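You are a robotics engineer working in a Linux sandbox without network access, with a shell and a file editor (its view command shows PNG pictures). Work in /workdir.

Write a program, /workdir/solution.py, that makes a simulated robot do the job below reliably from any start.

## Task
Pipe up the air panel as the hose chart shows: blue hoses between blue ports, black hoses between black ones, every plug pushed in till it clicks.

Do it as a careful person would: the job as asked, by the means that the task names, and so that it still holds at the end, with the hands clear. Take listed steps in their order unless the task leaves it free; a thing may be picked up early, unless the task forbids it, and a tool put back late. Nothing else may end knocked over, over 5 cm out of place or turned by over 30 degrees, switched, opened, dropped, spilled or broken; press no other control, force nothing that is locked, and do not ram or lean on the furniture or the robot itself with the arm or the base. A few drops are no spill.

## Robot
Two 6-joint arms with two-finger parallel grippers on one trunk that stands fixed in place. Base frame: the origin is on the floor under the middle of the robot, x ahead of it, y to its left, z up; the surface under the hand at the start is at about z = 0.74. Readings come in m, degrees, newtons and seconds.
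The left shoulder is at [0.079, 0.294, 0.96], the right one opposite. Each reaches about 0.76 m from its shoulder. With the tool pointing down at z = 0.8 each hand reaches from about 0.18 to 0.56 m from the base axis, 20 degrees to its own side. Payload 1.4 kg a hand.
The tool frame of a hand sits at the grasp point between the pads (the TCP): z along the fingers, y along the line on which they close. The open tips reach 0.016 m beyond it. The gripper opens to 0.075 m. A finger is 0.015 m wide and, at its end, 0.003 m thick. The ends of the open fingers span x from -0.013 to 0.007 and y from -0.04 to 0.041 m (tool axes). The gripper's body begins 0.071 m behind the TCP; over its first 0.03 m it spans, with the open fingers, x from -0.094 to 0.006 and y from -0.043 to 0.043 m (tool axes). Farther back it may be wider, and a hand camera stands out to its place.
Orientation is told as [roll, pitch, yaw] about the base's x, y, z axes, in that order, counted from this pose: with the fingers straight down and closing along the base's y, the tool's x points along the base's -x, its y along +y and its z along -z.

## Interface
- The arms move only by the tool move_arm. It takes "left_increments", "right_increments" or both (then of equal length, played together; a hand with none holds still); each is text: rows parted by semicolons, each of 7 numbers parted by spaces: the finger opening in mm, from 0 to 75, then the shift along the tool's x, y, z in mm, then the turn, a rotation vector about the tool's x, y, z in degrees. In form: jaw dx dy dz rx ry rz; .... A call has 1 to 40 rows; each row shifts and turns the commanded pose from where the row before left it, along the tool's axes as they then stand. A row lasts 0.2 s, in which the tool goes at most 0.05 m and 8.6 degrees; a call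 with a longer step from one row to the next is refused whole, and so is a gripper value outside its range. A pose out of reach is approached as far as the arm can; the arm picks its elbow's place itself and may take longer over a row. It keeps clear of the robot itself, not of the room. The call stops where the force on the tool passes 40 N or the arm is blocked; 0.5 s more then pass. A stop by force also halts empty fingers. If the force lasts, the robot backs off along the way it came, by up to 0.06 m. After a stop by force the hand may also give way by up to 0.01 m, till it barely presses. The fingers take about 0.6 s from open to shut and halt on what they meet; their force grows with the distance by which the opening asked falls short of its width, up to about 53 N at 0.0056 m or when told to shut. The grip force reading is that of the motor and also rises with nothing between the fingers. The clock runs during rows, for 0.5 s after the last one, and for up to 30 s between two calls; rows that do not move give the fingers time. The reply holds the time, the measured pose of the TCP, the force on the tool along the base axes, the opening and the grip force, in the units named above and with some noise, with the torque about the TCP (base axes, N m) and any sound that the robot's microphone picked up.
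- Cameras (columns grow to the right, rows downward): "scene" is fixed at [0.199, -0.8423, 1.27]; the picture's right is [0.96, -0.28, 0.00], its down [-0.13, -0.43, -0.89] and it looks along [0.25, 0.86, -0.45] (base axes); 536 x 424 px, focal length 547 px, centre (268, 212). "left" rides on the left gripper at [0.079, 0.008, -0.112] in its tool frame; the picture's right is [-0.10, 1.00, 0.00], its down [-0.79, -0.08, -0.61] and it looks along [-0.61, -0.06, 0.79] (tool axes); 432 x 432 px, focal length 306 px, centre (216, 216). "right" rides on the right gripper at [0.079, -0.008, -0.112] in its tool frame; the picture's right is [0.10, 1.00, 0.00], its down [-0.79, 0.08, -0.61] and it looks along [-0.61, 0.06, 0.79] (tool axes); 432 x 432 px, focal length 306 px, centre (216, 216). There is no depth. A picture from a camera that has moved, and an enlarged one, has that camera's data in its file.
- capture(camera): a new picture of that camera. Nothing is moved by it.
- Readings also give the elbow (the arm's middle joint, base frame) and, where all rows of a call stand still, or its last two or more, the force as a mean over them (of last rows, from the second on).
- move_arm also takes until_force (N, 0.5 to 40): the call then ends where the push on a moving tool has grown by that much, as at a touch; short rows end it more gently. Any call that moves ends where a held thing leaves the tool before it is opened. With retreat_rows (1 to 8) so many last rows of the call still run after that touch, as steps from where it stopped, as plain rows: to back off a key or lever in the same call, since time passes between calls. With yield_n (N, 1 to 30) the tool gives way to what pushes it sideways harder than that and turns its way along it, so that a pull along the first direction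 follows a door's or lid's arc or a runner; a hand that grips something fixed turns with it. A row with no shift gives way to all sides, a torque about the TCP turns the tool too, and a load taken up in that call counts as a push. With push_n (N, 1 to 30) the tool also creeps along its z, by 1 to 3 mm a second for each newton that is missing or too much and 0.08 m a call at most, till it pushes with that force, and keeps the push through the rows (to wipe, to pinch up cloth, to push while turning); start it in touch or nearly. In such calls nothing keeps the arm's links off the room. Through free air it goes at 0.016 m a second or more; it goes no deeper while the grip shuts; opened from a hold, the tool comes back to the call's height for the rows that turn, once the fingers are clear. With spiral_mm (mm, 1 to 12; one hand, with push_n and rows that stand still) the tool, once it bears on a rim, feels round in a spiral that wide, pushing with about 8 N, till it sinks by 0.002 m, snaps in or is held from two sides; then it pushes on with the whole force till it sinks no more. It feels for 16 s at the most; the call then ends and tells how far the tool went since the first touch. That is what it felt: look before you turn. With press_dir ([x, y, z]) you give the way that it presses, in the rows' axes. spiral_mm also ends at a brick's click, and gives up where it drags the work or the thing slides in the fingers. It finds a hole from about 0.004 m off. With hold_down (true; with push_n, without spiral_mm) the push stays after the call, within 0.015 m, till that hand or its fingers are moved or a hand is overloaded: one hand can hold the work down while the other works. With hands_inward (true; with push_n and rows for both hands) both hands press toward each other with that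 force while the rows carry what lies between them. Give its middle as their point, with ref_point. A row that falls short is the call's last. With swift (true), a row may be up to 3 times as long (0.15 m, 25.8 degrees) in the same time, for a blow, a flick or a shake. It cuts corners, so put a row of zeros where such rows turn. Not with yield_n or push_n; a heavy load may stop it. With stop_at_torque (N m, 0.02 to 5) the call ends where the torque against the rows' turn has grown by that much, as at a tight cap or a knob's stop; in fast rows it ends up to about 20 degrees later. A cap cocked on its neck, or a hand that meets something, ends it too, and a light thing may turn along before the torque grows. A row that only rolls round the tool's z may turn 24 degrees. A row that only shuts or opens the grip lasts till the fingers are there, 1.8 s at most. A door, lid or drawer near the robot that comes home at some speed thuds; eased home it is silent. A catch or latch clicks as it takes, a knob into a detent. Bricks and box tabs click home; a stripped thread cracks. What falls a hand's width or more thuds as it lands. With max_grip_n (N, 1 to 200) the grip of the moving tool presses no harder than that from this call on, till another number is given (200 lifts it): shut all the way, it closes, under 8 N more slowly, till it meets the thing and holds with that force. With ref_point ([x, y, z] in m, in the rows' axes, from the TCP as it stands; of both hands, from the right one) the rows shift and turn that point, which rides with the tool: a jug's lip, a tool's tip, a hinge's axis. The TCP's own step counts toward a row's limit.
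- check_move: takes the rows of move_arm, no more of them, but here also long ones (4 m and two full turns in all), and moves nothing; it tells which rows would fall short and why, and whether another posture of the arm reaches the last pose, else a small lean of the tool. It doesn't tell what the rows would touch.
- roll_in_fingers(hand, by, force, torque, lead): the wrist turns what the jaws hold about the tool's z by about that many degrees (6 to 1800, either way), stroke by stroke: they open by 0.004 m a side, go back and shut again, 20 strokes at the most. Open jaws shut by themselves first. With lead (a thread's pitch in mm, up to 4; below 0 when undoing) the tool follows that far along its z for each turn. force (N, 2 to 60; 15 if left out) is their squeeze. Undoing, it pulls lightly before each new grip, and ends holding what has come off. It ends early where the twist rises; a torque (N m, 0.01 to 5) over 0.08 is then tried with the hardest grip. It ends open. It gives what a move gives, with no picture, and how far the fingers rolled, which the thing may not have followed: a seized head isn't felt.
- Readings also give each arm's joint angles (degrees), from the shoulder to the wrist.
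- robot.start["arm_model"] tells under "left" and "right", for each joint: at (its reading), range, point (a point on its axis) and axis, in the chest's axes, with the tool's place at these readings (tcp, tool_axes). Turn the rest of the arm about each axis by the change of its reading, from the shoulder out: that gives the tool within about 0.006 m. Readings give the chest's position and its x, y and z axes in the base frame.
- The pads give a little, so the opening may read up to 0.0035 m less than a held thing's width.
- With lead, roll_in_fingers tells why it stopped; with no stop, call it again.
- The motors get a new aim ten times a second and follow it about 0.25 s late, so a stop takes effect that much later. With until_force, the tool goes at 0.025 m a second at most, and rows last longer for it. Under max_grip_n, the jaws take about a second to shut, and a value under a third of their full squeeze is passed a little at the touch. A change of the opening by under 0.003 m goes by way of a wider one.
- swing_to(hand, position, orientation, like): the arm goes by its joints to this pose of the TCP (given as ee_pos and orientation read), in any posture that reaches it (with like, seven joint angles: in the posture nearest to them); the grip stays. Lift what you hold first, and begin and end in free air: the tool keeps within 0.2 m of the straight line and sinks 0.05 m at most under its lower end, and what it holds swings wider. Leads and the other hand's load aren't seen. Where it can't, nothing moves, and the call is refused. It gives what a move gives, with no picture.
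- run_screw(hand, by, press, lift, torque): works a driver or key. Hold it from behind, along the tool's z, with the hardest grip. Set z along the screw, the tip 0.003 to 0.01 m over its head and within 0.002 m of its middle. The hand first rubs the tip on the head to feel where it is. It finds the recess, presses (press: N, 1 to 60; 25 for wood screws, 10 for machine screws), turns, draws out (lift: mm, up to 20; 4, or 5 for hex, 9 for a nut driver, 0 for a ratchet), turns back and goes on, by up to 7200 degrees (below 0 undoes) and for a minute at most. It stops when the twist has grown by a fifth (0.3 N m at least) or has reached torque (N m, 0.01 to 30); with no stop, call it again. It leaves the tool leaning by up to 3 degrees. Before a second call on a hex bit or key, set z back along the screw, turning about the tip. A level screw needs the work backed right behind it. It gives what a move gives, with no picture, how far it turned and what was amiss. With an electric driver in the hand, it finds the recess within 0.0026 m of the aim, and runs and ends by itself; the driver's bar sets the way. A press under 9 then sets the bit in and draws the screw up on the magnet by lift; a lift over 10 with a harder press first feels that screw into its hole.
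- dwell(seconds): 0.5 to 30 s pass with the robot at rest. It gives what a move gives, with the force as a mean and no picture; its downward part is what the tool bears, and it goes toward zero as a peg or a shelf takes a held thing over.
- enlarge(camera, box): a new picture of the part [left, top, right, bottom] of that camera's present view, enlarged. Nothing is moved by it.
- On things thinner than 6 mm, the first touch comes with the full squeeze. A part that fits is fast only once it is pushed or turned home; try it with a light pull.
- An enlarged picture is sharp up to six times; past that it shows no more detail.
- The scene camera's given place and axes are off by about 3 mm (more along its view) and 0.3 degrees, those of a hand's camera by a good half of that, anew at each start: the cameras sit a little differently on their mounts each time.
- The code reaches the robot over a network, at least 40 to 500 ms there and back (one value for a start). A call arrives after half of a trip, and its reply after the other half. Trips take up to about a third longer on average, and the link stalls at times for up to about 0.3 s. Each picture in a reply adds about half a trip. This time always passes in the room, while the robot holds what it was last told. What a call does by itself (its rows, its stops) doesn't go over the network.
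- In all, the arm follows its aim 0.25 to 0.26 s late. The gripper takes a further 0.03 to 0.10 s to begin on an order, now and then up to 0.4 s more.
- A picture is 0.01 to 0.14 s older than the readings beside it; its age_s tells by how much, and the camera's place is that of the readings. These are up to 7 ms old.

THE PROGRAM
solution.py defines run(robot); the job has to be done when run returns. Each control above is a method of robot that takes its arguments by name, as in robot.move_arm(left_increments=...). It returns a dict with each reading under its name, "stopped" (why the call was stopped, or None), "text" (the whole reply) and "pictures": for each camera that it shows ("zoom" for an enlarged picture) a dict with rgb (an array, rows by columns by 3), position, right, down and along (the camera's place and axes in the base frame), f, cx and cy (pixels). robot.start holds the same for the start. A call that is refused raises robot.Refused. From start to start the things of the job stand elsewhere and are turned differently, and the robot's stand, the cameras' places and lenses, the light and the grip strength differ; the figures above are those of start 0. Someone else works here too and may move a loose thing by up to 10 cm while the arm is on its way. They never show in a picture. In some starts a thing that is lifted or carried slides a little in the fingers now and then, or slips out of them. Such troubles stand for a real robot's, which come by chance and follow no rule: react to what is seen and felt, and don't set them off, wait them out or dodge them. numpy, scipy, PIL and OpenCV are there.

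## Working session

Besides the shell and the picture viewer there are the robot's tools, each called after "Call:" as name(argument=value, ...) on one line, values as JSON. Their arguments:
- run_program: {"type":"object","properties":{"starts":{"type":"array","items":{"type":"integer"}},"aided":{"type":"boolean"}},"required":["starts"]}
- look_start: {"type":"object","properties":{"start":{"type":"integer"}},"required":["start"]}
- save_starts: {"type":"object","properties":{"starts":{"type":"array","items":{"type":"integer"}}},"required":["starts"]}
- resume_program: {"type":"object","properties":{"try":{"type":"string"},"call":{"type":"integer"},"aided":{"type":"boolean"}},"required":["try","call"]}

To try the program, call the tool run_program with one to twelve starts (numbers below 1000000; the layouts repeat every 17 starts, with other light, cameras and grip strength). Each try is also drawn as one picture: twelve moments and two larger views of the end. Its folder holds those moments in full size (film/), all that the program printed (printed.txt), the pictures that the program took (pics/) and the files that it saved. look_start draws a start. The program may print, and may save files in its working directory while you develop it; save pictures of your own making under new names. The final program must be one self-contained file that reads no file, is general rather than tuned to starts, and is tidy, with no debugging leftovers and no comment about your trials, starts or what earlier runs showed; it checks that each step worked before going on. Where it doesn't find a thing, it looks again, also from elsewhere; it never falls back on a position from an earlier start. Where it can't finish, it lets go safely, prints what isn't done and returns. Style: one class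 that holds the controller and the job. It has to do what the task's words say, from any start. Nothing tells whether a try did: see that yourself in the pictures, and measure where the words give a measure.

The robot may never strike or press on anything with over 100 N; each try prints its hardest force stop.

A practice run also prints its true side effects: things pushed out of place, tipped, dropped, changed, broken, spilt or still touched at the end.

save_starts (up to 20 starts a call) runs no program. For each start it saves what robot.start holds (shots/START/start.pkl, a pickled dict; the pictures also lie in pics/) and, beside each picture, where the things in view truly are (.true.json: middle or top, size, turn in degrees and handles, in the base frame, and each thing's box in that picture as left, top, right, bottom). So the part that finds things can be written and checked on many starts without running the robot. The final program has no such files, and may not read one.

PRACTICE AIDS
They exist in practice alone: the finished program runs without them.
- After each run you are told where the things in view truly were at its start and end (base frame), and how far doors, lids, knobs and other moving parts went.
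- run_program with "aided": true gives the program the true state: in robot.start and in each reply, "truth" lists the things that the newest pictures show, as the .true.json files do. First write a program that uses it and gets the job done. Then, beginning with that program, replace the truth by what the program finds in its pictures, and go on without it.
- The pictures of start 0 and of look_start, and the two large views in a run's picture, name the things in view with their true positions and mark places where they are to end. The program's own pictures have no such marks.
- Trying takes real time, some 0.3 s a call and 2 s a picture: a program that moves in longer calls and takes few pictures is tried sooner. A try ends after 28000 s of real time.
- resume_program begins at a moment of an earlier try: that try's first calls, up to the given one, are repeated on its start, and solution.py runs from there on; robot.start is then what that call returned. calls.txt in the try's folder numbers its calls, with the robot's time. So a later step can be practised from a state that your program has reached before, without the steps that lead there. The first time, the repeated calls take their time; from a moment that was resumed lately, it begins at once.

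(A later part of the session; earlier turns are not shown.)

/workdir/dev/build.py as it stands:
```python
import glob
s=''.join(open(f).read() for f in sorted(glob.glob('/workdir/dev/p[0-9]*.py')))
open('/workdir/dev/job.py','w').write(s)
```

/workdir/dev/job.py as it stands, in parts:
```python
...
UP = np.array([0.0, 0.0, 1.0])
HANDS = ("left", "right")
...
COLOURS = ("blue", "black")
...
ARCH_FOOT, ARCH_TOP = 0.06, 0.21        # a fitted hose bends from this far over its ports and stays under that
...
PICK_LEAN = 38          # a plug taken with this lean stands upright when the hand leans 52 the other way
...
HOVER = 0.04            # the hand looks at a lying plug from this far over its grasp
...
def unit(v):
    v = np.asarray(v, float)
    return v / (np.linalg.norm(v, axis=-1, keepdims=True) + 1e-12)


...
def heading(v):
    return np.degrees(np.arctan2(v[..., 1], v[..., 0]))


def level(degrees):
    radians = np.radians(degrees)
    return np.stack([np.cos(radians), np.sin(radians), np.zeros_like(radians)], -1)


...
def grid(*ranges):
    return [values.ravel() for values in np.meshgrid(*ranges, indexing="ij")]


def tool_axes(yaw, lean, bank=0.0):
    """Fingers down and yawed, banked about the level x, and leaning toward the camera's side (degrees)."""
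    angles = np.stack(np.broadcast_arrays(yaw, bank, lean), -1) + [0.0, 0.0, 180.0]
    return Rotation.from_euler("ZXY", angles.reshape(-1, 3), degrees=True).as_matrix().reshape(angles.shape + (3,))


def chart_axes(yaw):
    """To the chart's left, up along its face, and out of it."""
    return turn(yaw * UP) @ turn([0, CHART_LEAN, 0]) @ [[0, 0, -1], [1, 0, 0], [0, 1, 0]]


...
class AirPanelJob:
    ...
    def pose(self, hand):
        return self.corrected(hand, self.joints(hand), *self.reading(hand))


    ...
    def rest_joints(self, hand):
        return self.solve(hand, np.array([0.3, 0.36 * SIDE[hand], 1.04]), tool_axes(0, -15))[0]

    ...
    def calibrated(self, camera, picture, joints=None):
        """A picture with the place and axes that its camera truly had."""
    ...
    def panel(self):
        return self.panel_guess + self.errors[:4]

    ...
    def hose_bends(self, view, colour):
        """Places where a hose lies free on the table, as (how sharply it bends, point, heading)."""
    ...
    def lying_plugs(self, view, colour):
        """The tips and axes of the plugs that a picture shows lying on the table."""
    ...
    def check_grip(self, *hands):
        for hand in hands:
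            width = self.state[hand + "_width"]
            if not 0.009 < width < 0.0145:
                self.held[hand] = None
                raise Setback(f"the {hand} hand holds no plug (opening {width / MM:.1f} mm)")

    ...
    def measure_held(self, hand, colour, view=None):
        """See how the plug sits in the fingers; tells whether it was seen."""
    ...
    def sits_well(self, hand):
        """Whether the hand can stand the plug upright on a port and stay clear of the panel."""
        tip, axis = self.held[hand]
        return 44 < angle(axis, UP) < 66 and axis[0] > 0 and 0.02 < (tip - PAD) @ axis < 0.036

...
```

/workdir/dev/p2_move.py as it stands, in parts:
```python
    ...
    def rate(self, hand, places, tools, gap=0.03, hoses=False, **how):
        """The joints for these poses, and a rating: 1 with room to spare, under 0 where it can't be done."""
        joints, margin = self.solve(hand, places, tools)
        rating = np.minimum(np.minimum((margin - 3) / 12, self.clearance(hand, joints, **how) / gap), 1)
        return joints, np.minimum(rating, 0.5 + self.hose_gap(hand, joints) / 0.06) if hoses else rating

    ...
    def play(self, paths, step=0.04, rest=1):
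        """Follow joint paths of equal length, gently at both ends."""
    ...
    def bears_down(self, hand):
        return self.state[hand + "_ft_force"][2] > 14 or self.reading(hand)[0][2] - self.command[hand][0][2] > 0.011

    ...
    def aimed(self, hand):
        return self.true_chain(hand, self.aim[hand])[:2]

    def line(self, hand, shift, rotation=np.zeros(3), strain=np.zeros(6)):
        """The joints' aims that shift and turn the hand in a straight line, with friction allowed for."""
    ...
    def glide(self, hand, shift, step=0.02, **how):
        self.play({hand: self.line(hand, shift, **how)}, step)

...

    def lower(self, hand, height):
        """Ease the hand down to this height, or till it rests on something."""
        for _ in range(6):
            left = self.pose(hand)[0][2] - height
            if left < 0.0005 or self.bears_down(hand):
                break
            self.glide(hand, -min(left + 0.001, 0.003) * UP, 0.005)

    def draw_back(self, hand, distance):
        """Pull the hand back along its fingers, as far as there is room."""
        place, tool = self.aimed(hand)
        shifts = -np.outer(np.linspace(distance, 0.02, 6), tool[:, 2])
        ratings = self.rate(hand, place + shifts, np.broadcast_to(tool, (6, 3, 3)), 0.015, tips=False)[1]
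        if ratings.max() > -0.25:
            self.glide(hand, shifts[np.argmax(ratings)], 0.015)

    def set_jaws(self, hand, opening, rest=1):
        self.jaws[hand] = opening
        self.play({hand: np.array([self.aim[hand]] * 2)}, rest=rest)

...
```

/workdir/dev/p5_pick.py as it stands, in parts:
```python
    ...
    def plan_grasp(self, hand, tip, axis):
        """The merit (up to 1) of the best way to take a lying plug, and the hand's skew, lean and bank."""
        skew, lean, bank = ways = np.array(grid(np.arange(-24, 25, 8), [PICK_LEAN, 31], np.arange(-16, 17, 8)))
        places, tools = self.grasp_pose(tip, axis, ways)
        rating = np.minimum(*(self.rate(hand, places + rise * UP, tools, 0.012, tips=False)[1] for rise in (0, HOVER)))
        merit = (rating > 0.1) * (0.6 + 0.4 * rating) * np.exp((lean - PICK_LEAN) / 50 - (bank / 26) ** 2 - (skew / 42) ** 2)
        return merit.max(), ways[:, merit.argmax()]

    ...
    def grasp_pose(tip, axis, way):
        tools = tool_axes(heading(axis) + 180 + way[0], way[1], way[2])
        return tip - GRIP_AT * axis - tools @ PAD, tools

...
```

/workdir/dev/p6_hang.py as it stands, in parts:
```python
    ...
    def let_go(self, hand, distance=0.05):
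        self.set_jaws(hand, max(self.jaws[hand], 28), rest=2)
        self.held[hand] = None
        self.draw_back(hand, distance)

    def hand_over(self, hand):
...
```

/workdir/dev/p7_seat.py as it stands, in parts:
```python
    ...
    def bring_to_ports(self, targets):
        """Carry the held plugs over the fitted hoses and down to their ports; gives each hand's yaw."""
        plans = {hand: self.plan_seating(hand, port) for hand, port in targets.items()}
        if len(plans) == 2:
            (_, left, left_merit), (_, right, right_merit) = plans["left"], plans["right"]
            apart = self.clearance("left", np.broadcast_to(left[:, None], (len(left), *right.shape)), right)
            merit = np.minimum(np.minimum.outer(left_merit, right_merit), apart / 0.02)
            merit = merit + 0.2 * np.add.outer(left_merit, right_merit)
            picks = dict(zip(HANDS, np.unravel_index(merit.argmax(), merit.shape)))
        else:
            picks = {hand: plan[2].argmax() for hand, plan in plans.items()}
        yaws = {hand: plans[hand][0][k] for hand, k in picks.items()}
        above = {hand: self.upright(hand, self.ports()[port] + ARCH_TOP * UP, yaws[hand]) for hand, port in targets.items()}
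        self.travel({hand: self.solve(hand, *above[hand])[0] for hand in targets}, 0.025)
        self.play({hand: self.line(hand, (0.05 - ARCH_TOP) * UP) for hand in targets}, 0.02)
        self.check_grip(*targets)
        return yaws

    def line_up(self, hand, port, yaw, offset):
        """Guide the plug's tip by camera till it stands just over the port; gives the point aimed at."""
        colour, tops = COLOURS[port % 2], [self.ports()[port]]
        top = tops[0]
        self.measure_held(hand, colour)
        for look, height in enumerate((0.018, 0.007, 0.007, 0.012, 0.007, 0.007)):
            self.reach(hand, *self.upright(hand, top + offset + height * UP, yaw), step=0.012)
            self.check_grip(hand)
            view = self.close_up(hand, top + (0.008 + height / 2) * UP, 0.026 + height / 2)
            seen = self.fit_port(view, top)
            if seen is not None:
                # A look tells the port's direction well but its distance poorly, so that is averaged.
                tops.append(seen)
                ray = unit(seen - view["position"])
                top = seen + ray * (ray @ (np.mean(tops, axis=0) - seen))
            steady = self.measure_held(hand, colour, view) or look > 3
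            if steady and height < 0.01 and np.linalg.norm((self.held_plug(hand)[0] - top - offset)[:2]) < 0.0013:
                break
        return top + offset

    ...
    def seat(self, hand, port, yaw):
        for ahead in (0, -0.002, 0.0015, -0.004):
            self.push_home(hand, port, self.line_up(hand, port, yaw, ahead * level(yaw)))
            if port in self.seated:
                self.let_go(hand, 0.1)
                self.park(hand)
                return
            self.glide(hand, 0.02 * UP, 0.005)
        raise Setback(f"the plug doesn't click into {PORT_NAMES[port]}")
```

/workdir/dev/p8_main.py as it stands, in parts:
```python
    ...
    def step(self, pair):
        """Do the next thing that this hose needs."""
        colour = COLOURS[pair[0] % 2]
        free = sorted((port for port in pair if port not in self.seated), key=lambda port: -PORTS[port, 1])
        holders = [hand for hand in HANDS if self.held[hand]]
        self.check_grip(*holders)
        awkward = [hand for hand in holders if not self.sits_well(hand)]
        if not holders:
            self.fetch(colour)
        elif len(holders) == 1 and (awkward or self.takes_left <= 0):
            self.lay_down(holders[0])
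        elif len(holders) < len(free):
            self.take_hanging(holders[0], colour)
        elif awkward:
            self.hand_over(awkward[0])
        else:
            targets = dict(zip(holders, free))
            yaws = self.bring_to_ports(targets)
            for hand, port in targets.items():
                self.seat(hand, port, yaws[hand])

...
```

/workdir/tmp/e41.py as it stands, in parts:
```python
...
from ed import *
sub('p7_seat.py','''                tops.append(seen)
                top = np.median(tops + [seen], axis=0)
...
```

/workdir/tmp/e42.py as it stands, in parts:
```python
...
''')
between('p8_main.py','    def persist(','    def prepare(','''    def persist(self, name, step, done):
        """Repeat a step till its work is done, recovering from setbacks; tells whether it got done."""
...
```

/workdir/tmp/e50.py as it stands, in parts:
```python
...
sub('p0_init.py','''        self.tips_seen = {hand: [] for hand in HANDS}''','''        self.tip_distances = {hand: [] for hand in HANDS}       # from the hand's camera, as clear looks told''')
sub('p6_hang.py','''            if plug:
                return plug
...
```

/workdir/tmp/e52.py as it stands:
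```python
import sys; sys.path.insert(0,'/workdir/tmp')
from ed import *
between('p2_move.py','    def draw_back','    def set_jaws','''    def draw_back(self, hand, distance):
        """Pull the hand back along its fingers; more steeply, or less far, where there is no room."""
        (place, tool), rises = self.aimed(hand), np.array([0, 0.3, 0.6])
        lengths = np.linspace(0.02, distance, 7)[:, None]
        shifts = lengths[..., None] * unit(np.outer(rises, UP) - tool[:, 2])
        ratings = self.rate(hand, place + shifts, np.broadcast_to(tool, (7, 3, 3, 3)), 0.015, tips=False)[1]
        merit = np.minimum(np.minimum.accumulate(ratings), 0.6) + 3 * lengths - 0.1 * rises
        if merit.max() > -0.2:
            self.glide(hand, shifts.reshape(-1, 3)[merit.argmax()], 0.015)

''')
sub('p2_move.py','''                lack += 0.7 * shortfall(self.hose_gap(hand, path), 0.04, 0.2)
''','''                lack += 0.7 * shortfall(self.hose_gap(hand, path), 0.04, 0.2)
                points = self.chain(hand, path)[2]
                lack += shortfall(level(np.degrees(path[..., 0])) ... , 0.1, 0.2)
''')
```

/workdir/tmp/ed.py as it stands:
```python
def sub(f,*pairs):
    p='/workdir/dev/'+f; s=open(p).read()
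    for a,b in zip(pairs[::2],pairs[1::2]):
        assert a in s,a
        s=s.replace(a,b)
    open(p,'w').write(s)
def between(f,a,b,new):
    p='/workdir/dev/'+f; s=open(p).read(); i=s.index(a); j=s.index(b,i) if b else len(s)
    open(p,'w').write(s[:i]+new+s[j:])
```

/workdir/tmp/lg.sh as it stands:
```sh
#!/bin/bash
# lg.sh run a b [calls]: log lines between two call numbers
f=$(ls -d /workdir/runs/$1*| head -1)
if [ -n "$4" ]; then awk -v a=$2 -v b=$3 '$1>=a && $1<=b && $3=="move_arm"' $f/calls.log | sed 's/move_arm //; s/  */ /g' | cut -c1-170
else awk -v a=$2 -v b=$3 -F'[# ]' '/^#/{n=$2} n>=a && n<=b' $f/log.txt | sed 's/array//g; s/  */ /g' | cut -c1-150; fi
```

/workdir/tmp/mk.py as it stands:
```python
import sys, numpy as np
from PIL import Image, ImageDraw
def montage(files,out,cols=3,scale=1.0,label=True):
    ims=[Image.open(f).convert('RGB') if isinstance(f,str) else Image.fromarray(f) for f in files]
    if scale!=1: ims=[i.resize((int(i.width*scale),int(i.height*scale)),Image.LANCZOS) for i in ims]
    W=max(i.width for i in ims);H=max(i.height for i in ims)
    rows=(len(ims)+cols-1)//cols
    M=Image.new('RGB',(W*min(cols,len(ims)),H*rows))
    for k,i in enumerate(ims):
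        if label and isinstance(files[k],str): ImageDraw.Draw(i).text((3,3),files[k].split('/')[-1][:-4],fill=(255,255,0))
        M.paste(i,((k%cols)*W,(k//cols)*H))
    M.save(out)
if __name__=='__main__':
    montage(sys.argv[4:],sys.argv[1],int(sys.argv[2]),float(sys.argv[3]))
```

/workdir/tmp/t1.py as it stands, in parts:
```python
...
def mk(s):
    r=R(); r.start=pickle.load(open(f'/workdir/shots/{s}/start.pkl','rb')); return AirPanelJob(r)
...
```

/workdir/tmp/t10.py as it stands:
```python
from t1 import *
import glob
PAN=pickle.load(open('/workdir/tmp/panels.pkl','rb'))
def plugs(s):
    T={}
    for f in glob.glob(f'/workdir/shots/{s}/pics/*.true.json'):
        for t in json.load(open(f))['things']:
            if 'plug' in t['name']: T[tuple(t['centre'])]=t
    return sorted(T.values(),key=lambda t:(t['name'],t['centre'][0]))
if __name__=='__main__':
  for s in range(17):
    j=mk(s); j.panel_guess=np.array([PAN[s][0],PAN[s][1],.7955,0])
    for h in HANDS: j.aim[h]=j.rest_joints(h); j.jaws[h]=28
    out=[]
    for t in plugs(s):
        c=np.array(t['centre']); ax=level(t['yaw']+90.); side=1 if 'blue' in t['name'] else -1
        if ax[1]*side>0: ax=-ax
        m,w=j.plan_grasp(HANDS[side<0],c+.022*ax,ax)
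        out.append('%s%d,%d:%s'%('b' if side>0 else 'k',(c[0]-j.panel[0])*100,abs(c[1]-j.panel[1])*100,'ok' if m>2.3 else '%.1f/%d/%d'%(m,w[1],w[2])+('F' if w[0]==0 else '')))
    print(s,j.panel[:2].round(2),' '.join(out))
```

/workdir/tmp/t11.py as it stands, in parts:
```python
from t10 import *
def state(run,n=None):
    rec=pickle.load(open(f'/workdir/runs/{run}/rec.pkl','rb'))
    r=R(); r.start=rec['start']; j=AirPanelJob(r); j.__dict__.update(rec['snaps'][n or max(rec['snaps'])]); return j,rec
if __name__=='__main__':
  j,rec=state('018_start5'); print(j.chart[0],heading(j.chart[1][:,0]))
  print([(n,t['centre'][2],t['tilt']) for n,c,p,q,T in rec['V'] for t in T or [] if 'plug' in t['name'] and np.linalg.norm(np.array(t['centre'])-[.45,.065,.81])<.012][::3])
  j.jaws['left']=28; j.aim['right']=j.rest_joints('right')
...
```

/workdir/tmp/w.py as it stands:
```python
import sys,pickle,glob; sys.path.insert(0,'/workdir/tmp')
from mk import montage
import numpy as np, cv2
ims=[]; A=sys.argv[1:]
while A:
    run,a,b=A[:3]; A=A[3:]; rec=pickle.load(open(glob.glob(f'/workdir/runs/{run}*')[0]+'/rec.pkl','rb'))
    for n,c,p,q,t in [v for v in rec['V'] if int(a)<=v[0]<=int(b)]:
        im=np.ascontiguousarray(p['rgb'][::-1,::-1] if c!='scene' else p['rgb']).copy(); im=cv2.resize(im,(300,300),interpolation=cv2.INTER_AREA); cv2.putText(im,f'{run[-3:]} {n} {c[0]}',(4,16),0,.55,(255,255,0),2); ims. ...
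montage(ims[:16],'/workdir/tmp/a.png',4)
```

```bash
cd /workdir; cat > tmp/t47.py <<'E'
import re,glob,numpy as np
rows=[]
for d in sorted(glob.glob('runs/030_*')):
    C={}
    for l in open(d+'/calls.log'):
        m=re.match(r'(\d+) \S+ move_arm \| (\w) \[(.*?)\] lag \[(.*?)\] F \[(.*?)\] w (\S+)',l)
        if m: C[int(m[1])]=(float(m[3].split()[2]),float(m[4].split()[2]),float(m[5].split(',')[2]),float(m[6]))
    L=open(d+'/log.txt').read()
    for m in re.finditer(r'#(\d+) t\d+\s+grip (\w+).*\n.*off (\S+)',L):
        n=int(m[1])
        if C[n][0]<.78:
            seq=[]; k=n-1
            while k in C and C[k][0]<.77: seq.insert(0,C[k]); k-=1
            print(d[-3:],n,' '.join('%.0f:%.0f'%((z-.74)*1000,F) for z,lag,F,w in seq[-5:]),'>%.0f'%C[n][2],'off',m[3],end=' | ' if len(rows)%2==0 else '\n'); rows.append(1)
E
python3 tmp/t47.py | head -40
```

```text
170 44 19:4 18:4 17:9 17:13 17:18 >17 off 4.6 | 170 110 22:3 20:6 20:10 19:17 >14 off 5.8
170 181 21:4 19:4 16:9 15:37 >28 off 3.1 | 170 275 22:2 19:3 16:3 14:6 14:9 >11 off 1.1
170 353 22:4 22:5 23:1 21:8 21:10 >7 off 5.8 | 170 498 19:2 18:4 17:9 16:11 16:14 >12 off 6.0
171 44 24:3 20:3 19:5 18:12 18:17 >17 off 4.6 | 171 112 20:1 17:3 14:3 13:16 >21 off 1.3
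171 181 23:3 20:2 19:8 19:14 19:22 >21 off 4.1 | 171 247 19:3 16:3 14:6 13:11 13:16 >16 off 1.7
171 314 23:6 24:3 23:7 22:11 22:13 >11 off 8.6 | 171 604 24:2 23:6 22:9 22:12 21:14 >14 off 10.4
171 814 27:-2 25:4 25:8 24:8 24:11 >12 off 0.6 | 172 45 22:-2 20:4 20:7 19:10 19:13 >12 off 4.8
172 117 22:2 18:3 16:5 16:8 16:8 >7 off -0.0 | 172 192 22:2 20:3 17:4 16:9 16:14 >14 off 2.2
172 261 26:3 24:2 21:3 17:5 >4 off 0.5 | 172 346 19:3 17:6 17:11 17:14 17:17 >16 off 3.5
172 444 22:3 19:4 18:12 18:22 >20 off 6.3 | 173 43 22:2 22:7 22:10 22:12 22:18 >14 off 6.6
173 109 16:4 15:5 15:8 14:10 14:12 >13 off 0.6 | 173 190 20:0 19:2 18:6 17:10 17:15 >15 off 3.2
173 261 22:2 22:3 21:6 21:8 20:8 >5 off 7.6 | 173 325 16:4 16:6 15:10 15:12 14:17 >15 off 5.4
174 42 25:3 21:2 19:8 18:15 >14 off 3.8 | 174 114 21:3 19:4 17:7 16:14 17:20 >17 off 5.7
174 183 24:4 24:7 24:8 23:12 23:16 >16 off 7.6 | 174 262 20:4 17:3 16:8 16:12 16:16 >15 off 5.9
174 347 24:1 23:3 23:6 22:7 21:10 >10 off 2.9 | 174 421 22:3 18:6 18:13 18:17 >14 off 7.0
176 45 23:5 23:-1 22:10 22:15 >12 off 7.3 | 176 115 26:3 23:4 20:4 18:5 >3 off 2.3
176 202 23:3 21:16 >18 off 6.3 | 176 273 23:3 22:1 21:7 21:14 >12 off 4.5
176 348 23:3 22:2 22:8 22:11 22:12 >14 off 6.8 | 176 448 25:-1 23:2 21:8 21:13 21:21 >19 off 9.3
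178 45 21:3 20:6 19:11 19:13 19:19 >20 off 5.6 | 178 119 19:-3 17:2 15:8 15:10 15:14 >11 off 5.5
178 202 18:2 17:7 17:9 16:13 17:17 >18 off 4.1 | 178 266 20:4 21:-2 18:4 14:5 14:18 >12 off 2.3
178 345 23:3 21:2 19:4 16:5 16:14 >15 off 3.1 | 178 427 16:3 15:6 15:9 14:10 14:13 >12 off 5.1
180 43 18:3 15:4 14:10 14:14 14:17 >16 off 1.9 | 180 119 20:2 16:3 16:8 16:11 16:16 >15 off 2.8
180 190 20:2 17:4 15:6 15:15 >15 off 1.5 | 180 273 21:3 25:-4 23:3 21:5 21:18 >12 off 7.9
180 358 17:3 15:4 15:7 14:12 14:14 >16 off 1.6 | 180 456 22:3 20:3 18:6 17:8 17:9 >7 off 1.0
182 42 21:4 19:5 18:10 18:15 >13 off 4.1 | 182 130 18:4 18:4 17:9 17:12 16:15 >15 off 7.3
182 214 21:4 18:5 18:7 17:11 17:13 >11 off 5.4 | 182 286 17:3 15:4 14:8 14:11 13:16 >17 off 2.4
182 366 20:2 18:8 18:13 17:16 >11 off 1.3 | 182 501 20:3 17:4 14:4 13:6 13:7 >6 off 2.9
185 43 18:3 16:5 16:9 16:14 16:18 >16 off 4.4 | 185 121 23:3 21:7 21:11 21:12 21:17 >16 off 9.1
185 194 20:2 17:3 16:4 15:8 15:10 >9 off 2.0 | 185 274 23:-1 22:3 21:6 21:9 21:11 >9 off 9.4
185 338 22:3 20:3 18:3 15:10 16:18 >15 off 4.1 | 185 438 20:3 18:5 17:8 16:13 16:16 >16 off 4.4
186 41 22:4 21:10 21:15 >12 off 6.5 | 186 103 26:3 22:2 19:4 18:2 16:6 >7 off 1.3
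186 191 24:2 23:2 20:3 19:10 19:18 >17 off 4.1 | 186 267 23:3 19:4 17:8 16:22 >19 off 3.5
186 341 24:3 21:3 18:6 18:13 18:19 >14 off 3.8 | 186 581 25:3 22:2 20:5 19:14 19:21 >16 off 2.6
193 45 25:3 22:5 21:11 21:16 >15 off 6.8 | 193 112 28:2 25:2 22:3 20:3 16:2 >3 off 0.7
193 193 24:4 21:4 18:5 17:20 >20 off 2.1 | 193 260 23:3 20:4 18:7 17:12 17:16 >16 off 1.6
193 334 23:3 21:4 20:9 20:11 20:13 >12 off 4.9 | 193 584 22:4 23:0 22:6 22:8 21:11 >13 off 8.9
```

```bash
cd /workdir; sed -i "s/^                lack += shortfall(level(np.degrees(path\[..., 0\])) ... , 0.1, 0.2)/                lack += shortfall(np.linalg.norm((points[..., 4, :] - points[..., 0, :])[..., :2], axis=-1), 0.13, 0.2)/" tmp/e52.py; cat >> tmp/e52.py <<'E'
between('p2_move.py','    def lower','    def draw_back','''    def lower(self, hand, height):
        """Ease the hand down to this height, or till it rests lightly on something."""
        for _ in range(8):
            left = self.pose(hand)[0][2] - height
            if left < 0.0005 or self.bears_down(hand):
                break
            self.glide(hand, -min(left + 0.001, 0.0025) * UP, 0.002)
        if self.state[hand + "_ft_force"][2] > 18:
            self.glide(hand, 0.0015 * UP, 0.002)

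''')
sub('p2_move.py','[2] > 14 or','[2] > 11 or')
E
python3 tmp/e52.py; python3 dev/build.py; tmp/lg.sh 030_start186 575 670 | grep -v "held\|port " ; tmp/lg.sh 030_start186 648 660 c; ls runs/030_start186 runs/030_start186/film
```

```text
#581 t1149 grip left c [0.31 0.407 0.749] err [-17.1 2.5 1.8] tilt 90/92 w 0.0114
#583 t1151 meeting [0.287 0.164 0.9 ] holder [0.286 0.212 1.265] yaw 0 bend 81
#587 t1168 hanging c [0.271 0.163 0.925] err [-1.6 6.2 0.3] tilt 18/18 moved [-20.2 3.8 30.4]
#590 t1179 hanging c [0.27 0.163 0.926] err [-2.8 6.9 1.1] tilt 18/17 moved [-1.4 -0.2 0.8]
#594 t1184 hanging c [0.27 0.163 0.927] err [-3.7 6.3 1.8] tilt 18/17 moved [0.2 0.5 0.8]
#595 t1186 grip right c [0.27 0.163 0.927] err [-0.7 4.3 1.8] tilt 18/18 w 0.0118
#598 t1198 at ports {'left': 6, 'right': 4} {'left': -47, 'right': 19}
#620 t1221 !! move_arm None snap
#622 t1223 pushed left True calls 6 gap [-0.5 -0.1 6.4] true miss (ahead,left) [0.3 0.5] tilt 1
#650 t1257 !! move_arm None snap
#652 t1259 pushed right True calls 7 gap [-0.8 1.2 5.7] true miss (ahead,left) [-2.1 0.5] tilt 0
#655 t1267 LAG 245 ['seat', 'park', 'travel'] ('right', 'aim', ([-15., -7., 97., 76., 87., -13.]), 'is', ([ 22., -17., 135., -4., 92., 6.]))
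#655 t1267 !! move_arm stopped in row 13 (right hand): the force on the tool passed its limit at 45 N (the readings are from after the stop); the comm
STOPPER blue: a move was stopped in row 13 (right hand): the force on the tool passed its limit at 45 N (the readings are from after the stop); the co
All twelve plugs have clicked in.
#658 t1274 END seated [0, 1, 2, 3, 4, 5, 6, 7, 8, 9, 10, 11]
648 1253.7 | r [ 0.338 -0.121 0.822] lag [16.2 9.6 19.9] F [2.1, 0.5, 0.8] w 11.8 
649 1255.2 | r [ 0.338 -0.122 0.818] lag [21.8 13.2 24.1] F [-1.6, -0.3, 6.5] w 11.8 
650 1256.9 | r [ 0.338 -0.123 0.814] lag [24.9 14.6 27.6] F [-7.4, -1.3, 17.5] w 11.8 snap
651 1259.0 | r [ 0.341 -0.121 0.817] lag [ 2.8 -0.8 4.2] F [-15.6, -8.2, 14.2] w 11.8 
653 1262.0 | r [ 0.342 -0.121 0.818] lag [ 3.3 -1. 5. ] F [-0.9, 1.0, 0.3] w 27.4 
654 1263.4 | r [ 0.321 -0.127 0.821] lag [ 1.1 0.3 -0.6] F [3.5, 1.3, -5.9] w 27.4 
655 1267.0 | r [ 0.418 -0.151 1.007] lag [119.4 211.7 -29.6] F [-0.1, 0.7, -2.9] w 29.2 
656 1268.3 | r [ 0.406 -0.146 0.991] lag [-11.5 4.2 -15.7] F [1.4, -0.5, 0.6] w 27.7 
657 1270.3 | r [ 0.366 -0.165 1.017] lag [ -9.3 3.8 -12.1] F [4.2, 1.9, 1.8] w 27.7 
658 1273.8 | r [ 0.297 -0.361 1.03 ] lag [ -3.2 -0.9 -10.4] F [-2.5, 1.1, -2.2] w 27.7 
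runs/030_start186:
calls.log
calls.txt
film
film.png
full.log
log.txt
pics
printed.txt
rec.pkl
solution.py
text.log

runs/030_start186/film:
00_0s.png
01_37s.png
02_94s.png
03_138s.png
04_199s.png
05_277s.png
06_448s.png
07_621s.png
08_766s.png
09_897s.png
10_1108s.png
11_1274s.png
```

```bash
cd /workdir; python3 tmp/w.py 030_start186 622 658; python3 - <<'E'
from PIL import Image
a=Image.open('/workdir/runs/030_start186/film/11_1274s.png'); print(a.size)
b=Image.open('/workdir/tmp/a.png'); print(b.size)
E
```

```text
(640, 400)
(1200, 900)
```

View /workdir/tmp/a.png

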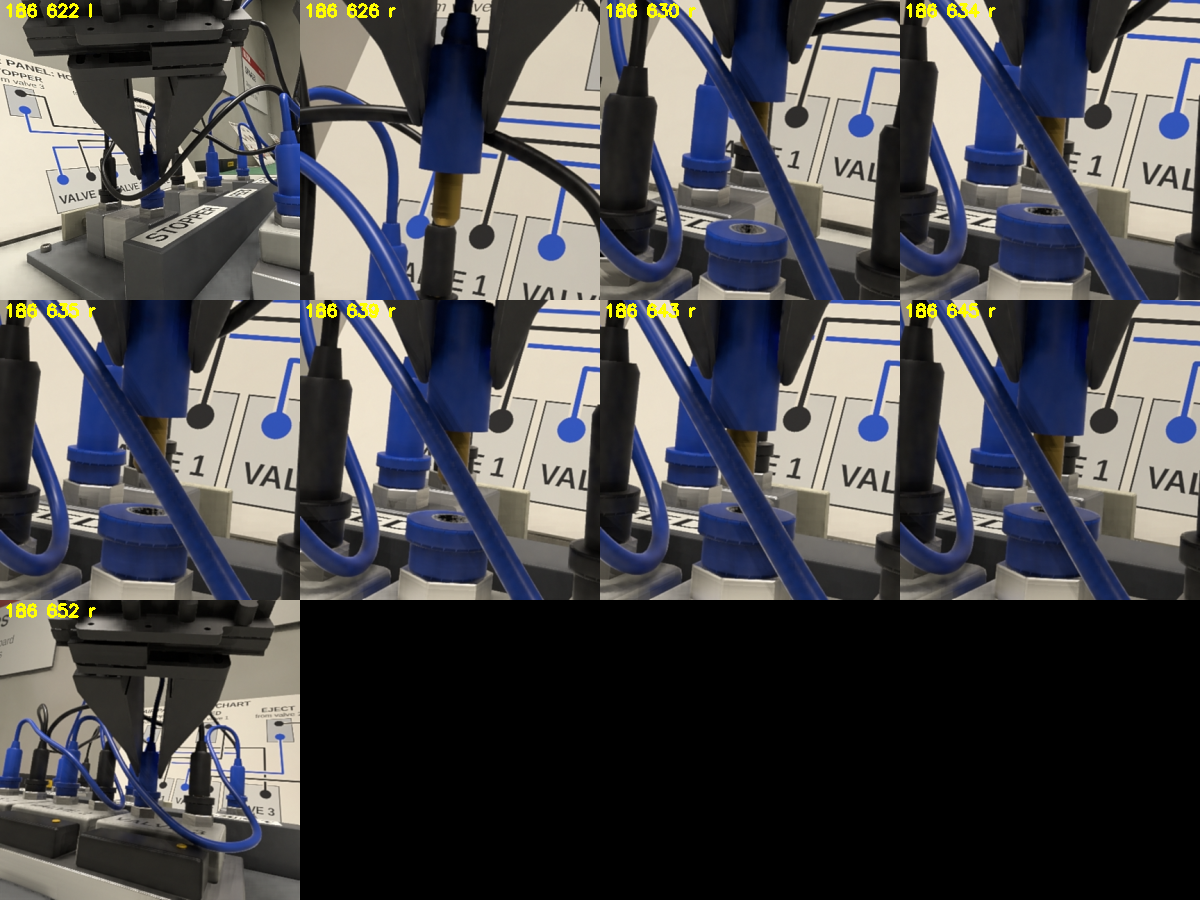

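```bash
cd /workdir; cat > tmp/e53.py <<'E'
import sys; sys.path.insert(0,'/workdir/tmp')
from ed import *
between('p2_move.py','    def draw_back','    def set_jaws','''    def withdraw(self, hand, distance, ways):
        """Move the hand straight along the first of these directions that has room, or else less far."""
        (place, tool), lengths = self.aimed(hand), np.linspace(0.02, distance, 7)[:, None]
        shifts = lengths[..., None] * unit(ways)
        ratings = self.rate(hand, place + shifts, np.broadcast_to(tool, shifts.shape + (3,)), 0.015, tips=False)[1]
        merit = np.minimum(np.minimum.accumulate(ratings), 0.6) + 2.5 * lengths - 0.03 * np.arange(len(ways))
        if merit.max() > -0.2:
            self.glide(hand, shifts.reshape(-1, 3)[merit.argmax()], 0.015)

''')
sub('p6_hang.py','''        self.draw_back(hand, distance)
''','''        self.withdraw(hand, distance, np.outer([0, 0.3, 0.6], UP) - self.aimed(hand)[1][:, 2])
''')
sub('p7_seat.py','''                self.let_go(hand, 0.1)
''','''                self.let_go(hand, 0.1)
                rise = self.panel[2] + ARCH_TOP - self.pose(hand)[0][2]
                self.withdraw(hand, rise, UP + np.outer([0, -0.2, 0.1], level(yaw)))
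''')
sub('p7_seat.py','''        self.play({hand: self.line(hand, (0.05 - ARCH_TOP) * UP) for hand in targets}, 0.02)
''','''        self.check_grip(*targets)
        for hand, port in targets.items():
            self.measure_held(hand, COLOURS[port % 2])
        self.play({hand: self.line(hand, (0.05 - ARCH_TOP) * UP) for hand in targets}, 0.02)
''')
sub('p7_seat.py','for hand in targets}, 0.025)','for hand in targets}, 0.02)')
sub('p7_seat.py','''            steady = self.measure_held(hand, colour, view) or look > 3
            if steady and height''','''            plug_seen = self.measure_held(hand, colour, view) or look > 3
            if plug_seen and height''')
sub('p8_main.py','''        awkward = [hand for hand in holders if not self.sits_well(hand)]
''','''        awkward = [hand for hand in holders if not self.sits_well(hand) and (len(free) == 2 or self.setbacks > 3)]
''')
E
python3 tmp/e53.py; python3 dev/build.py; tmp/lg.sh 030_start173 385 470 | grep -v "held\|port " | head -30; python3 tmp/w.py 030_start173 385 425
```

```text
#386 t766 pushed right True calls 6 gap [ 0.7 -0.4 7.4] true miss (ahead,left) [ 0.5 -0. ] tilt 1
#405 t809 survey right 0.49 [-24 31 8] c [ 0.63 -0.355 0.746] ax [-0.03 1. 0. ] head 92 crowd 0.0 bends 116
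#405 t809 NOTE lay_out 116
#405 t809 NOTE done False [0.329 0.21 0.741]
STOPPER black: the plug isn't where it was
#424 t850 survey right 0.00 bends 109
#424 t850 NOTE lay_out 109
#424 t850 NOTE done False [ 0.629 -0.333 0.746]
#437 t883 survey left 0.00 bends 9
#437 t883 NOTE lay_out 9
#437 t883 NOTE done False [ 0.629 -0.333 0.746]
STOPPER black: no loose black plug is to be seen within reach
#454 t919 survey right 0.00 bends 116
#454 t919 NOTE lay_out 116
#454 t919 NOTE done False [ 0.629 -0.333 0.746]
#467 t951 survey left 0.00 bends 0
#467 t951 NOTE lay_out 0
#467 t951 NOTE done False [ 0.629 -0.333 0.746]
STOPPER black: no loose black plug is to be seen within reach
```

View /workdir/tmp/a.png

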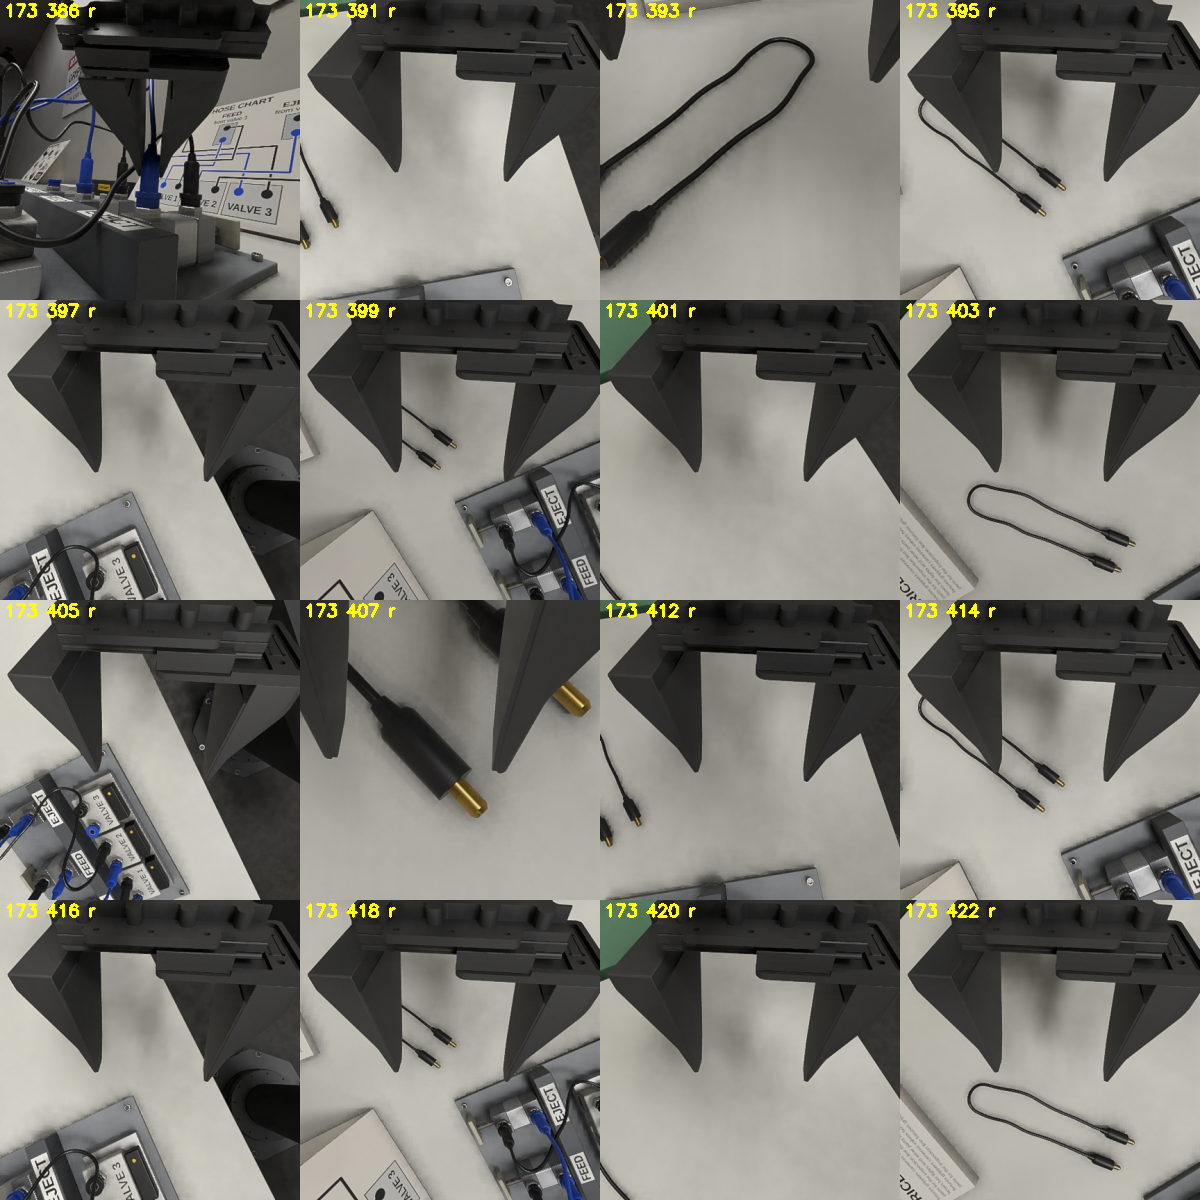

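```bash
cd /workdir; cat > tmp/e54.py <<'E'
import sys; sys.path.insert(0,'/workdir/tmp')
from ed import *
between('p5_pick.py','    def plan_grasp','    @staticmethod\n    def grasp_pose','''    def plan_grasp(self, hand, tip, axis):
        """The merit (up to 1) of the best way to take a lying plug, and the hand's skew, lean and bank.

        A hand that leans too little can't seat the plug, but it can draw it to a better place.
        """
        ways = np.array(grid(np.arange(-24, 25, 8), [PICK_LEAN, 31, 15, 0, -15, -30], np.arange(-24, 25, 8)))
        (skew, lean, bank), (places, tools) = ways, self.grasp_pose(tip, axis, ways)
        rating = np.minimum(*(self.rate(hand, places + rise * UP, tools, 0.012, tips=False)[1] for rise in (0, HOVER)))
        merit = np.where(lean > 30, np.exp((lean - PICK_LEAN) / 50), 0.35 + lean / 500)
        merit *= (rating > 0.1) * (0.6 + 0.4 * rating) * np.exp(-(bank / 26) ** 2 - (bank / 26) ** 6 - (skew / 42) ** 2)
        return merit.max(), ways[:, merit.argmax()]

''')
E
python3 tmp/e54.py; python3 dev/build.py; cat > tmp/t48.py <<'E'
from t10 import *
for s in range(17):
    j=mk(s); j.panel_guess=np.array([PAN[s][0],PAN[s][1],.7955,0])
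    for h in HANDS: j.aim[h]=j.rest_joints(h); j.jaws[h]=28
    out=[]
    for t in plugs(s):
        c=np.array(t['centre']); ax=level(t['yaw']+90.); side=1 if 'blue' in t['name'] else -1
        if ax[1]*side>0: ax=-ax
        m,w=j.plan_grasp(HANDS[side<0],c+.022*ax,ax)
        if m<.5: out.append('%s%.2f,%.2f,%d:%.2f%s'%('b' if side>0 else 'k',c[0],c[1],heading(ax),m,w.tolist()))
    print(s,j.panel[:2].round(2),len(plugs(s)),' '.join(out))
E
cd tmp; python3 t48.py; python3 - <<'E'
from t11 import *
j,rec=state('030_start173'); print(j.chart[0],j.panel)
for h in HANDS: j.aim[h]=j.rest_joints(h); j.jaws[h]=28
for n,c,p,q,T in rec['V']:
    if n in (403,414,407):
        for tip,ax in j.lying_plugs(j.calibrated(c,p,q),'black'): print(n,tip,heading(ax).round(),j.plan_grasp('right',tip,ax),j.plan_grasp('right',tip+[.02,0,0],ax))
E
```

```text
0 [0.45 0.03] 10 b0.59,0.28,-127:0.31[-8, -15, 0] b0.62,0.26,-126:0.28[-8, -30, 0]
1 [ 0.4  -0.06] 10 
2 [ 0.45 -0.02] 10 
3 [ 0.46 -0.09] 9 k0.60,-0.37,119:0.29[0, -15, 8] k0.64,-0.35,121:0.28[8, -30, 0]
4 [ 0.4  -0.12] 10 
5 [ 0.45 -0.02] 10 b0.66,0.08,-76:-0.00[-24, 38, -24] b0.70,0.09,-74:-0.00[-24, 38, -24]
6 [ 0.34 -0.03] 10 
7 [ 0.39 -0.08] 10 
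8 [ 0.45 -0.07] 10 
9 [ 0.45 -0.12] 10 
10 [0.41 0.04] 10 b0.65,0.20,-109:0.05[-8, -30, -24]
11 [ 0.39 -0.03] 10 
12 [ 0.45 -0.06] 10 
13 [ 0.4  -0.16] 10 
14 [ 0.41 -0.13] 10 
15 [0.44 0.04] 10 b0.45,0.28,-29:0.43[-24, 38, 8]
16 [ 0.35 -0.07] 10 
[ 0.7656 -0.0992  0.7394] [ 0.4536 -0.1232  0.7949 -0.0005]
403 [ 0.5939 -0.3502  0.7459] 120.0 (np.float64(0.2908471425476225), array([  0, -15,   8])) (np.float64(0.2541886210205264), array([  8, -30,   8]))
403 [ 0.6293 -0.3322  0.7459] 120.0 (np.float64(0.20921246420287926), array([ 24, -30,   0])) (np.float64(0.20857536082151748), array([ 16, -30,   8]))
407 [ 0.6258 -0.3324  0.7459] 116.0 (np.float64(0.20014289594188467), array([  8, -15,  16])) (np.float64(0.1901526481211069), array([ 24, -30,   8]))
407 [ 0.5909 -0.3529  0.7459] 120.0 (np.float64(0.2908471425476225), array([  0, -15,   8])) (np.float64(0.2591617667840745), array([  8, -30,   0]))
407 [ 0.5946 -0.352   0.7459] 76.0 (np.float64(0.8649144172389206), array([-16,  38,   0])) (np.float64(0.8649144172389206), array([-16,  38,   0]))
414 [ 0.5953 -0.3533  0.7459] 116.0 (np.float64(0.2908471425476225), array([  0, -15,   8])) (np.float64(0.2541886210205264), array([  8, -30,   8]))
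414 [ 0.6311 -0.3356  0.7459] 116.0 (np.float64(0.2006574312549428), array([ 24, -30,   0])) (np.float64(0.18510193979592302), array([ 24, -30,   8]))
```

```bash
cd /workdir/tmp; cat > t49.py <<'E'
from t11 import *
j,rec=state('030_start173')
for h in HANDS: j.aim[h]=j.rest_joints(h); j.jaws[h]=34
for n,c,p,q,T in rec['V']:
    if n in (403,):
        v=j.calibrated(c,p,q); B=j.hose_bends(v,'black'); tips=[t for t,a in j.lying_plugs(v,'black')]
        B.sort(key=lambda b:np.linalg.norm(b[1][:2]-[.06,-.3]))
        for sh,pt,way in B[::6]:
            o=[]
            for leans,banks in ((np.arange(-30,31,15),[0]),(np.arange(-44,45,4),[0]),(np.arange(-40,41,10),[-10,0,10])):
                flip,lean,bank=grid((0,180),leans,banks); tools=tool_axes(way+flip,lean,bank); pl=pt-tools@PAD
                m=np.minimum(j.rate('right',pl+HOVER*UP,tools,hoses=True)[1],j.rate('right',pl,tools,.02,tips=False)[1]); k=m.argmax(); o.append((round(m[k],2),flip[k],lean[k],bank[k]))
            print(pt.round(3),way,'%.2f d %.3f'%(sh,min(np.linalg.norm(pt-t) for t in tips)),[tuple(float(x) for x in a) for a in o])
E
python3 t49.py
```

```text
[ 0.613 -0.384  0.741] 120 -0.30 d 0.039 [(-0.71, 180.0, -30.0, 0.0), (-0.6, 180.0, -24.0, 0.0), (-0.39, 180.0, -20.0, 10.0)]
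[ 0.623 -0.403  0.741] 110 0.41 d 0.060 [(-0.3, 0.0, 30.0, 0.0), (-0.04, 0.0, 20.0, 0.0), (-0.04, 0.0, 20.0, 0.0)]
[ 0.632 -0.423  0.741] 120 0.33 d 0.082 [(-1.13, 0.0, 30.0, 0.0), (-0.16, 180.0, -32.0, 0.0), (-0.06, 180.0, -30.0, 10.0)]
[ 0.651 -0.371  0.741] 130 -0.00 d 0.044 [(-1.62, 0.0, 30.0, 0.0), (-0.7, 180.0, -40.0, 0.0), (-0.6, 180.0, -30.0, 10.0)]
[ 0.657 -0.377  0.741] 130 0.38 d 0.053 [(-1.68, 0.0, 30.0, 0.0), (-0.62, 180.0, -40.0, 0.0), (-0.51, 180.0, -30.0, 10.0)]
[ 0.66  -0.387  0.741] 120 -0.06 d 0.063 [(-0.79, 0.0, 30.0, 0.0), (-0.79, 0.0, 28.0, 0.0), (-0.46, 180.0, -30.0, 10.0)]
[ 0.65  -0.455  0.741] 110 0.39 d 0.119 [(-7.75, 0.0, -30.0, 0.0), (-0.45, 0.0, 36.0, 0.0), (0.32, 180.0, -40.0, 10.0)]
[ 0.651 -0.466  0.741] 110 0.43 d 0.129 [(-7.75, 0.0, -30.0, 0.0), (-0.56, 0.0, 36.0, 0.0), (0.49, 180.0, -40.0, 10.0)]
[ 0.654 -0.474  0.741] 110 0.55 d 0.137 [(-7.75, 0.0, -30.0, 0.0), (-0.63, 0.0, 36.0, 0.0), (0.63, 180.0, -40.0, 10.0)]
[ 0.657 -0.481  0.741] 110 0.45 d 0.145 [(-7.75, 0.0, -30.0, 0.0), (-0.74, 0.0, 40.0, 0.0), (0.75, 180.0, -40.0, 10.0)]
[ 0.659 -0.488  0.741] 120 0.59 d 0.152 [(-1.72, 0.0, 30.0, 0.0), (-0.03, 180.0, -44.0, 0.0), (0.9, 180.0, -40.0, 10.0)]
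[ 0.681 -0.426  0.741] 120 0.38 d 0.107 [(-7.75, 0.0, -30.0, 0.0), (-1.2, 0.0, 36.0, 0.0), (0.14, 180.0, -40.0, 10.0)]
[ 0.686 -0.43   0.741] 120 0.32 d 0.113 [(-7.75, 0.0, -30.0, 0.0), (-1.29, 0.0, 40.0, 0.0), (-0.42, 180.0, -40.0, 10.0)]
[ 0.69  -0.437  0.741] 130 0.44 d 0.121 [(-2.21, 0.0, 30.0, 0.0), (-2.23, 0.0, 32.0, 0.0), (0.41, 180.0, -40.0, 10.0)]
[ 0.695 -0.445  0.741] 120 0.65 d 0.130 [(-7.75, 0.0, -30.0, 0.0), (-1.52, 0.0, 44.0, 0.0), (-1.23, 0.0, 30.0, -10.0)]
[ 0.68  -0.515  0.741] 130 0.14 d 0.186 [(-2.87, 0.0, 30.0, 0.0), (-2.85, 0.0, 28.0, 0.0), (-0.31, 180.0, -40.0, 10.0)]
[ 0.688 -0.52   0.741] 120 0.63 d 0.194 [(-7.75, 0.0, -30.0, 0.0), (-2.2, 0.0, 44.0, 0.0), (-1.83, 0.0, 30.0, -10.0)]
[ 0.709 -0.476  0.741] 120 0.19 d 0.164 [(-7.75, 0.0, -30.0, 0.0), (-7.75, 0.0, -44.0, 0.0), (-1.52, 0.0, 40.0, -10.0)]
[ 0.718 -0.489  0.741] 130 0.61 d 0.180 [(-7.75, 0.0, -30.0, 0.0), (-2.87, 0.0, 44.0, 0.0), (-2.5, 0.0, 40.0, -10.0)]
[ 0.712 -0.532  0.741] 10 1.00 d 0.216 [(-7.75, 0.0, -30.0, 0.0), (-2.67, 180.0, 40.0, 0.0), (-2.35, 180.0, 40.0, 10.0)]
[ 0.725 -0.505  0.741] 100 0.76 d 0.197 [(-7.75, 0.0, -30.0, 0.0), (-7.75, 0.0, -44.0, 0.0), (-7.75, 0.0, -40.0, -10.0)]
[ 0.728 -0.511  0.741] 100 0.79 d 0.204 [(-7.75, 0.0, -30.0, 0.0), (-7.75, 0.0, -44.0, 0.0), (-7.75, 0.0, -40.0, -10.0)]
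```

```bash
cd /workdir/tmp; cat > t50.py <<'E'
from t10 import *
for s,cs in ((3,[(.60,-.37,119),(.64,-.35,121),(.62,-.37,119),(.66,-.35,121)]),(0,[(.59,.28,-127),(.62,.26,-126),(.64,.26,-126)]),(10,[(.65,.2,-109)]),(3,[(.662,.038,-90),(.70,.037,-90),(.68,.038,-90)])):
    j=mk(s); j.panel_guess=np.array([PAN[s][0],PAN[s][1],.7955,0]); j.chart=np.array([.7656,-.0992,.7394])+[0,.1*(s!=3),0],chart_axes(0.)
    for h in HANDS: j.aim[h]=j.rest_joints(h); j.jaws[h]=28
    for x,y,hd in cs:
        hand=HANDS[hd>0]; ax=level(float(hd)); tip=np.array([x,y,.7465])+.022*ax; o=[]
        for flip,leans in ((0,[38,31]),(0,[15,0,-15]),(0,[-30]),(180,[0,15,31,38])):
            ways=np.array(grid(np.arange(-24,25,8),leans,np.arange(-24,25,8))); sk,le,ba=ways
            pl,T=j.grasp_pose(tip,ax,ways+np.array([[flip],[0],[0]])); r=np.minimum(*(j.rate(hand,pl+u*UP,T,.012,tips=False)[1] for u in(0,HOVER)))
            m=(r>.1)*(.6+.4*r)*np.exp(-(ba/26)**2-(sk/42)**2); o.append('%.2f%s'%(m.max(),ways[:,m.argmax()].tolist()))
        print(s,x,y,*o)
E
python3 t50.py; python3 - <<'E'
from t10 import *
print([(t['name'][:5],t['centre'][:2],t['yaw']) for t in plugs(3)])
E
```

```text
3 0.6 -0.37 -0.00[-24, 38, -24] 0.91[0, -15, 8] 1.00[0, -30, 0] 0.86[-16, 15, 0]
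3 0.64 -0.35 -0.00[-24, 38, -24] 0.68[0, -15, 16] 0.91[0, -30, 8] 0.75[-16, 15, -8]
3 0.62 -0.37 -0.00[-24, 38, -24] 0.72[0, -15, 8] 1.00[0, -30, 0] 0.79[-16, 15, -8]
3 0.66 -0.35 -0.00[-24, 38, -24] 0.43[0, -15, 24] 0.88[8, -30, 8] 0.70[-8, 31, -8]
0 0.59 0.28 0.27[24, 31, -24] 0.97[0, -15, 0] 1.00[0, -30, 0] 0.86[16, 15, 0]
0 0.62 0.26 -0.00[-24, 38, -24] 0.85[0, -15, -8] 1.00[0, -30, 0] 0.79[16, 0, 8]
0 0.64 0.26 -0.00[-24, 38, -24] 0.68[0, -15, -16] 0.91[0, -30, -8] 0.76[8, 15, 8]
10 0.65 0.2 0.49[24, 31, -16] 0.55[-8, -15, -16] 0.68[0, -30, -16] 0.63[-8, 0, 16]
3 0.662 0.038 0.45[8, 38, -16] -0.00[-24, 15, -24] -0.00[-24, -30, -24] -0.00[-24, 0, -24]
3 0.7 0.037 -0.00[-24, 38, -24] -0.00[-24, 15, -24] -0.00[-24, -30, -24] -0.00[-24, 0, -24]
3 0.68 0.038 0.27[8, 31, -24] -0.00[-24, 15, -24] -0.00[-24, -30, -24] -0.00[-24, 0, -24]
[('black', [0.388, -0.369], -5.0), ('black', [0.428, -0.373], -3.0), ('black', [0.469, -0.321], -4.0), ('black', [0.509, -0.325], -2.0), ('black', [0.6, -0.366], 29.0), ('black', [0.636, -0.347], 31.0), ('blue ', [0.357, 0.156], 131.0), ('blue ', [0.486, 0.123], 167.0), ('blue ', [0.511, 0.127], -154.0)]
```

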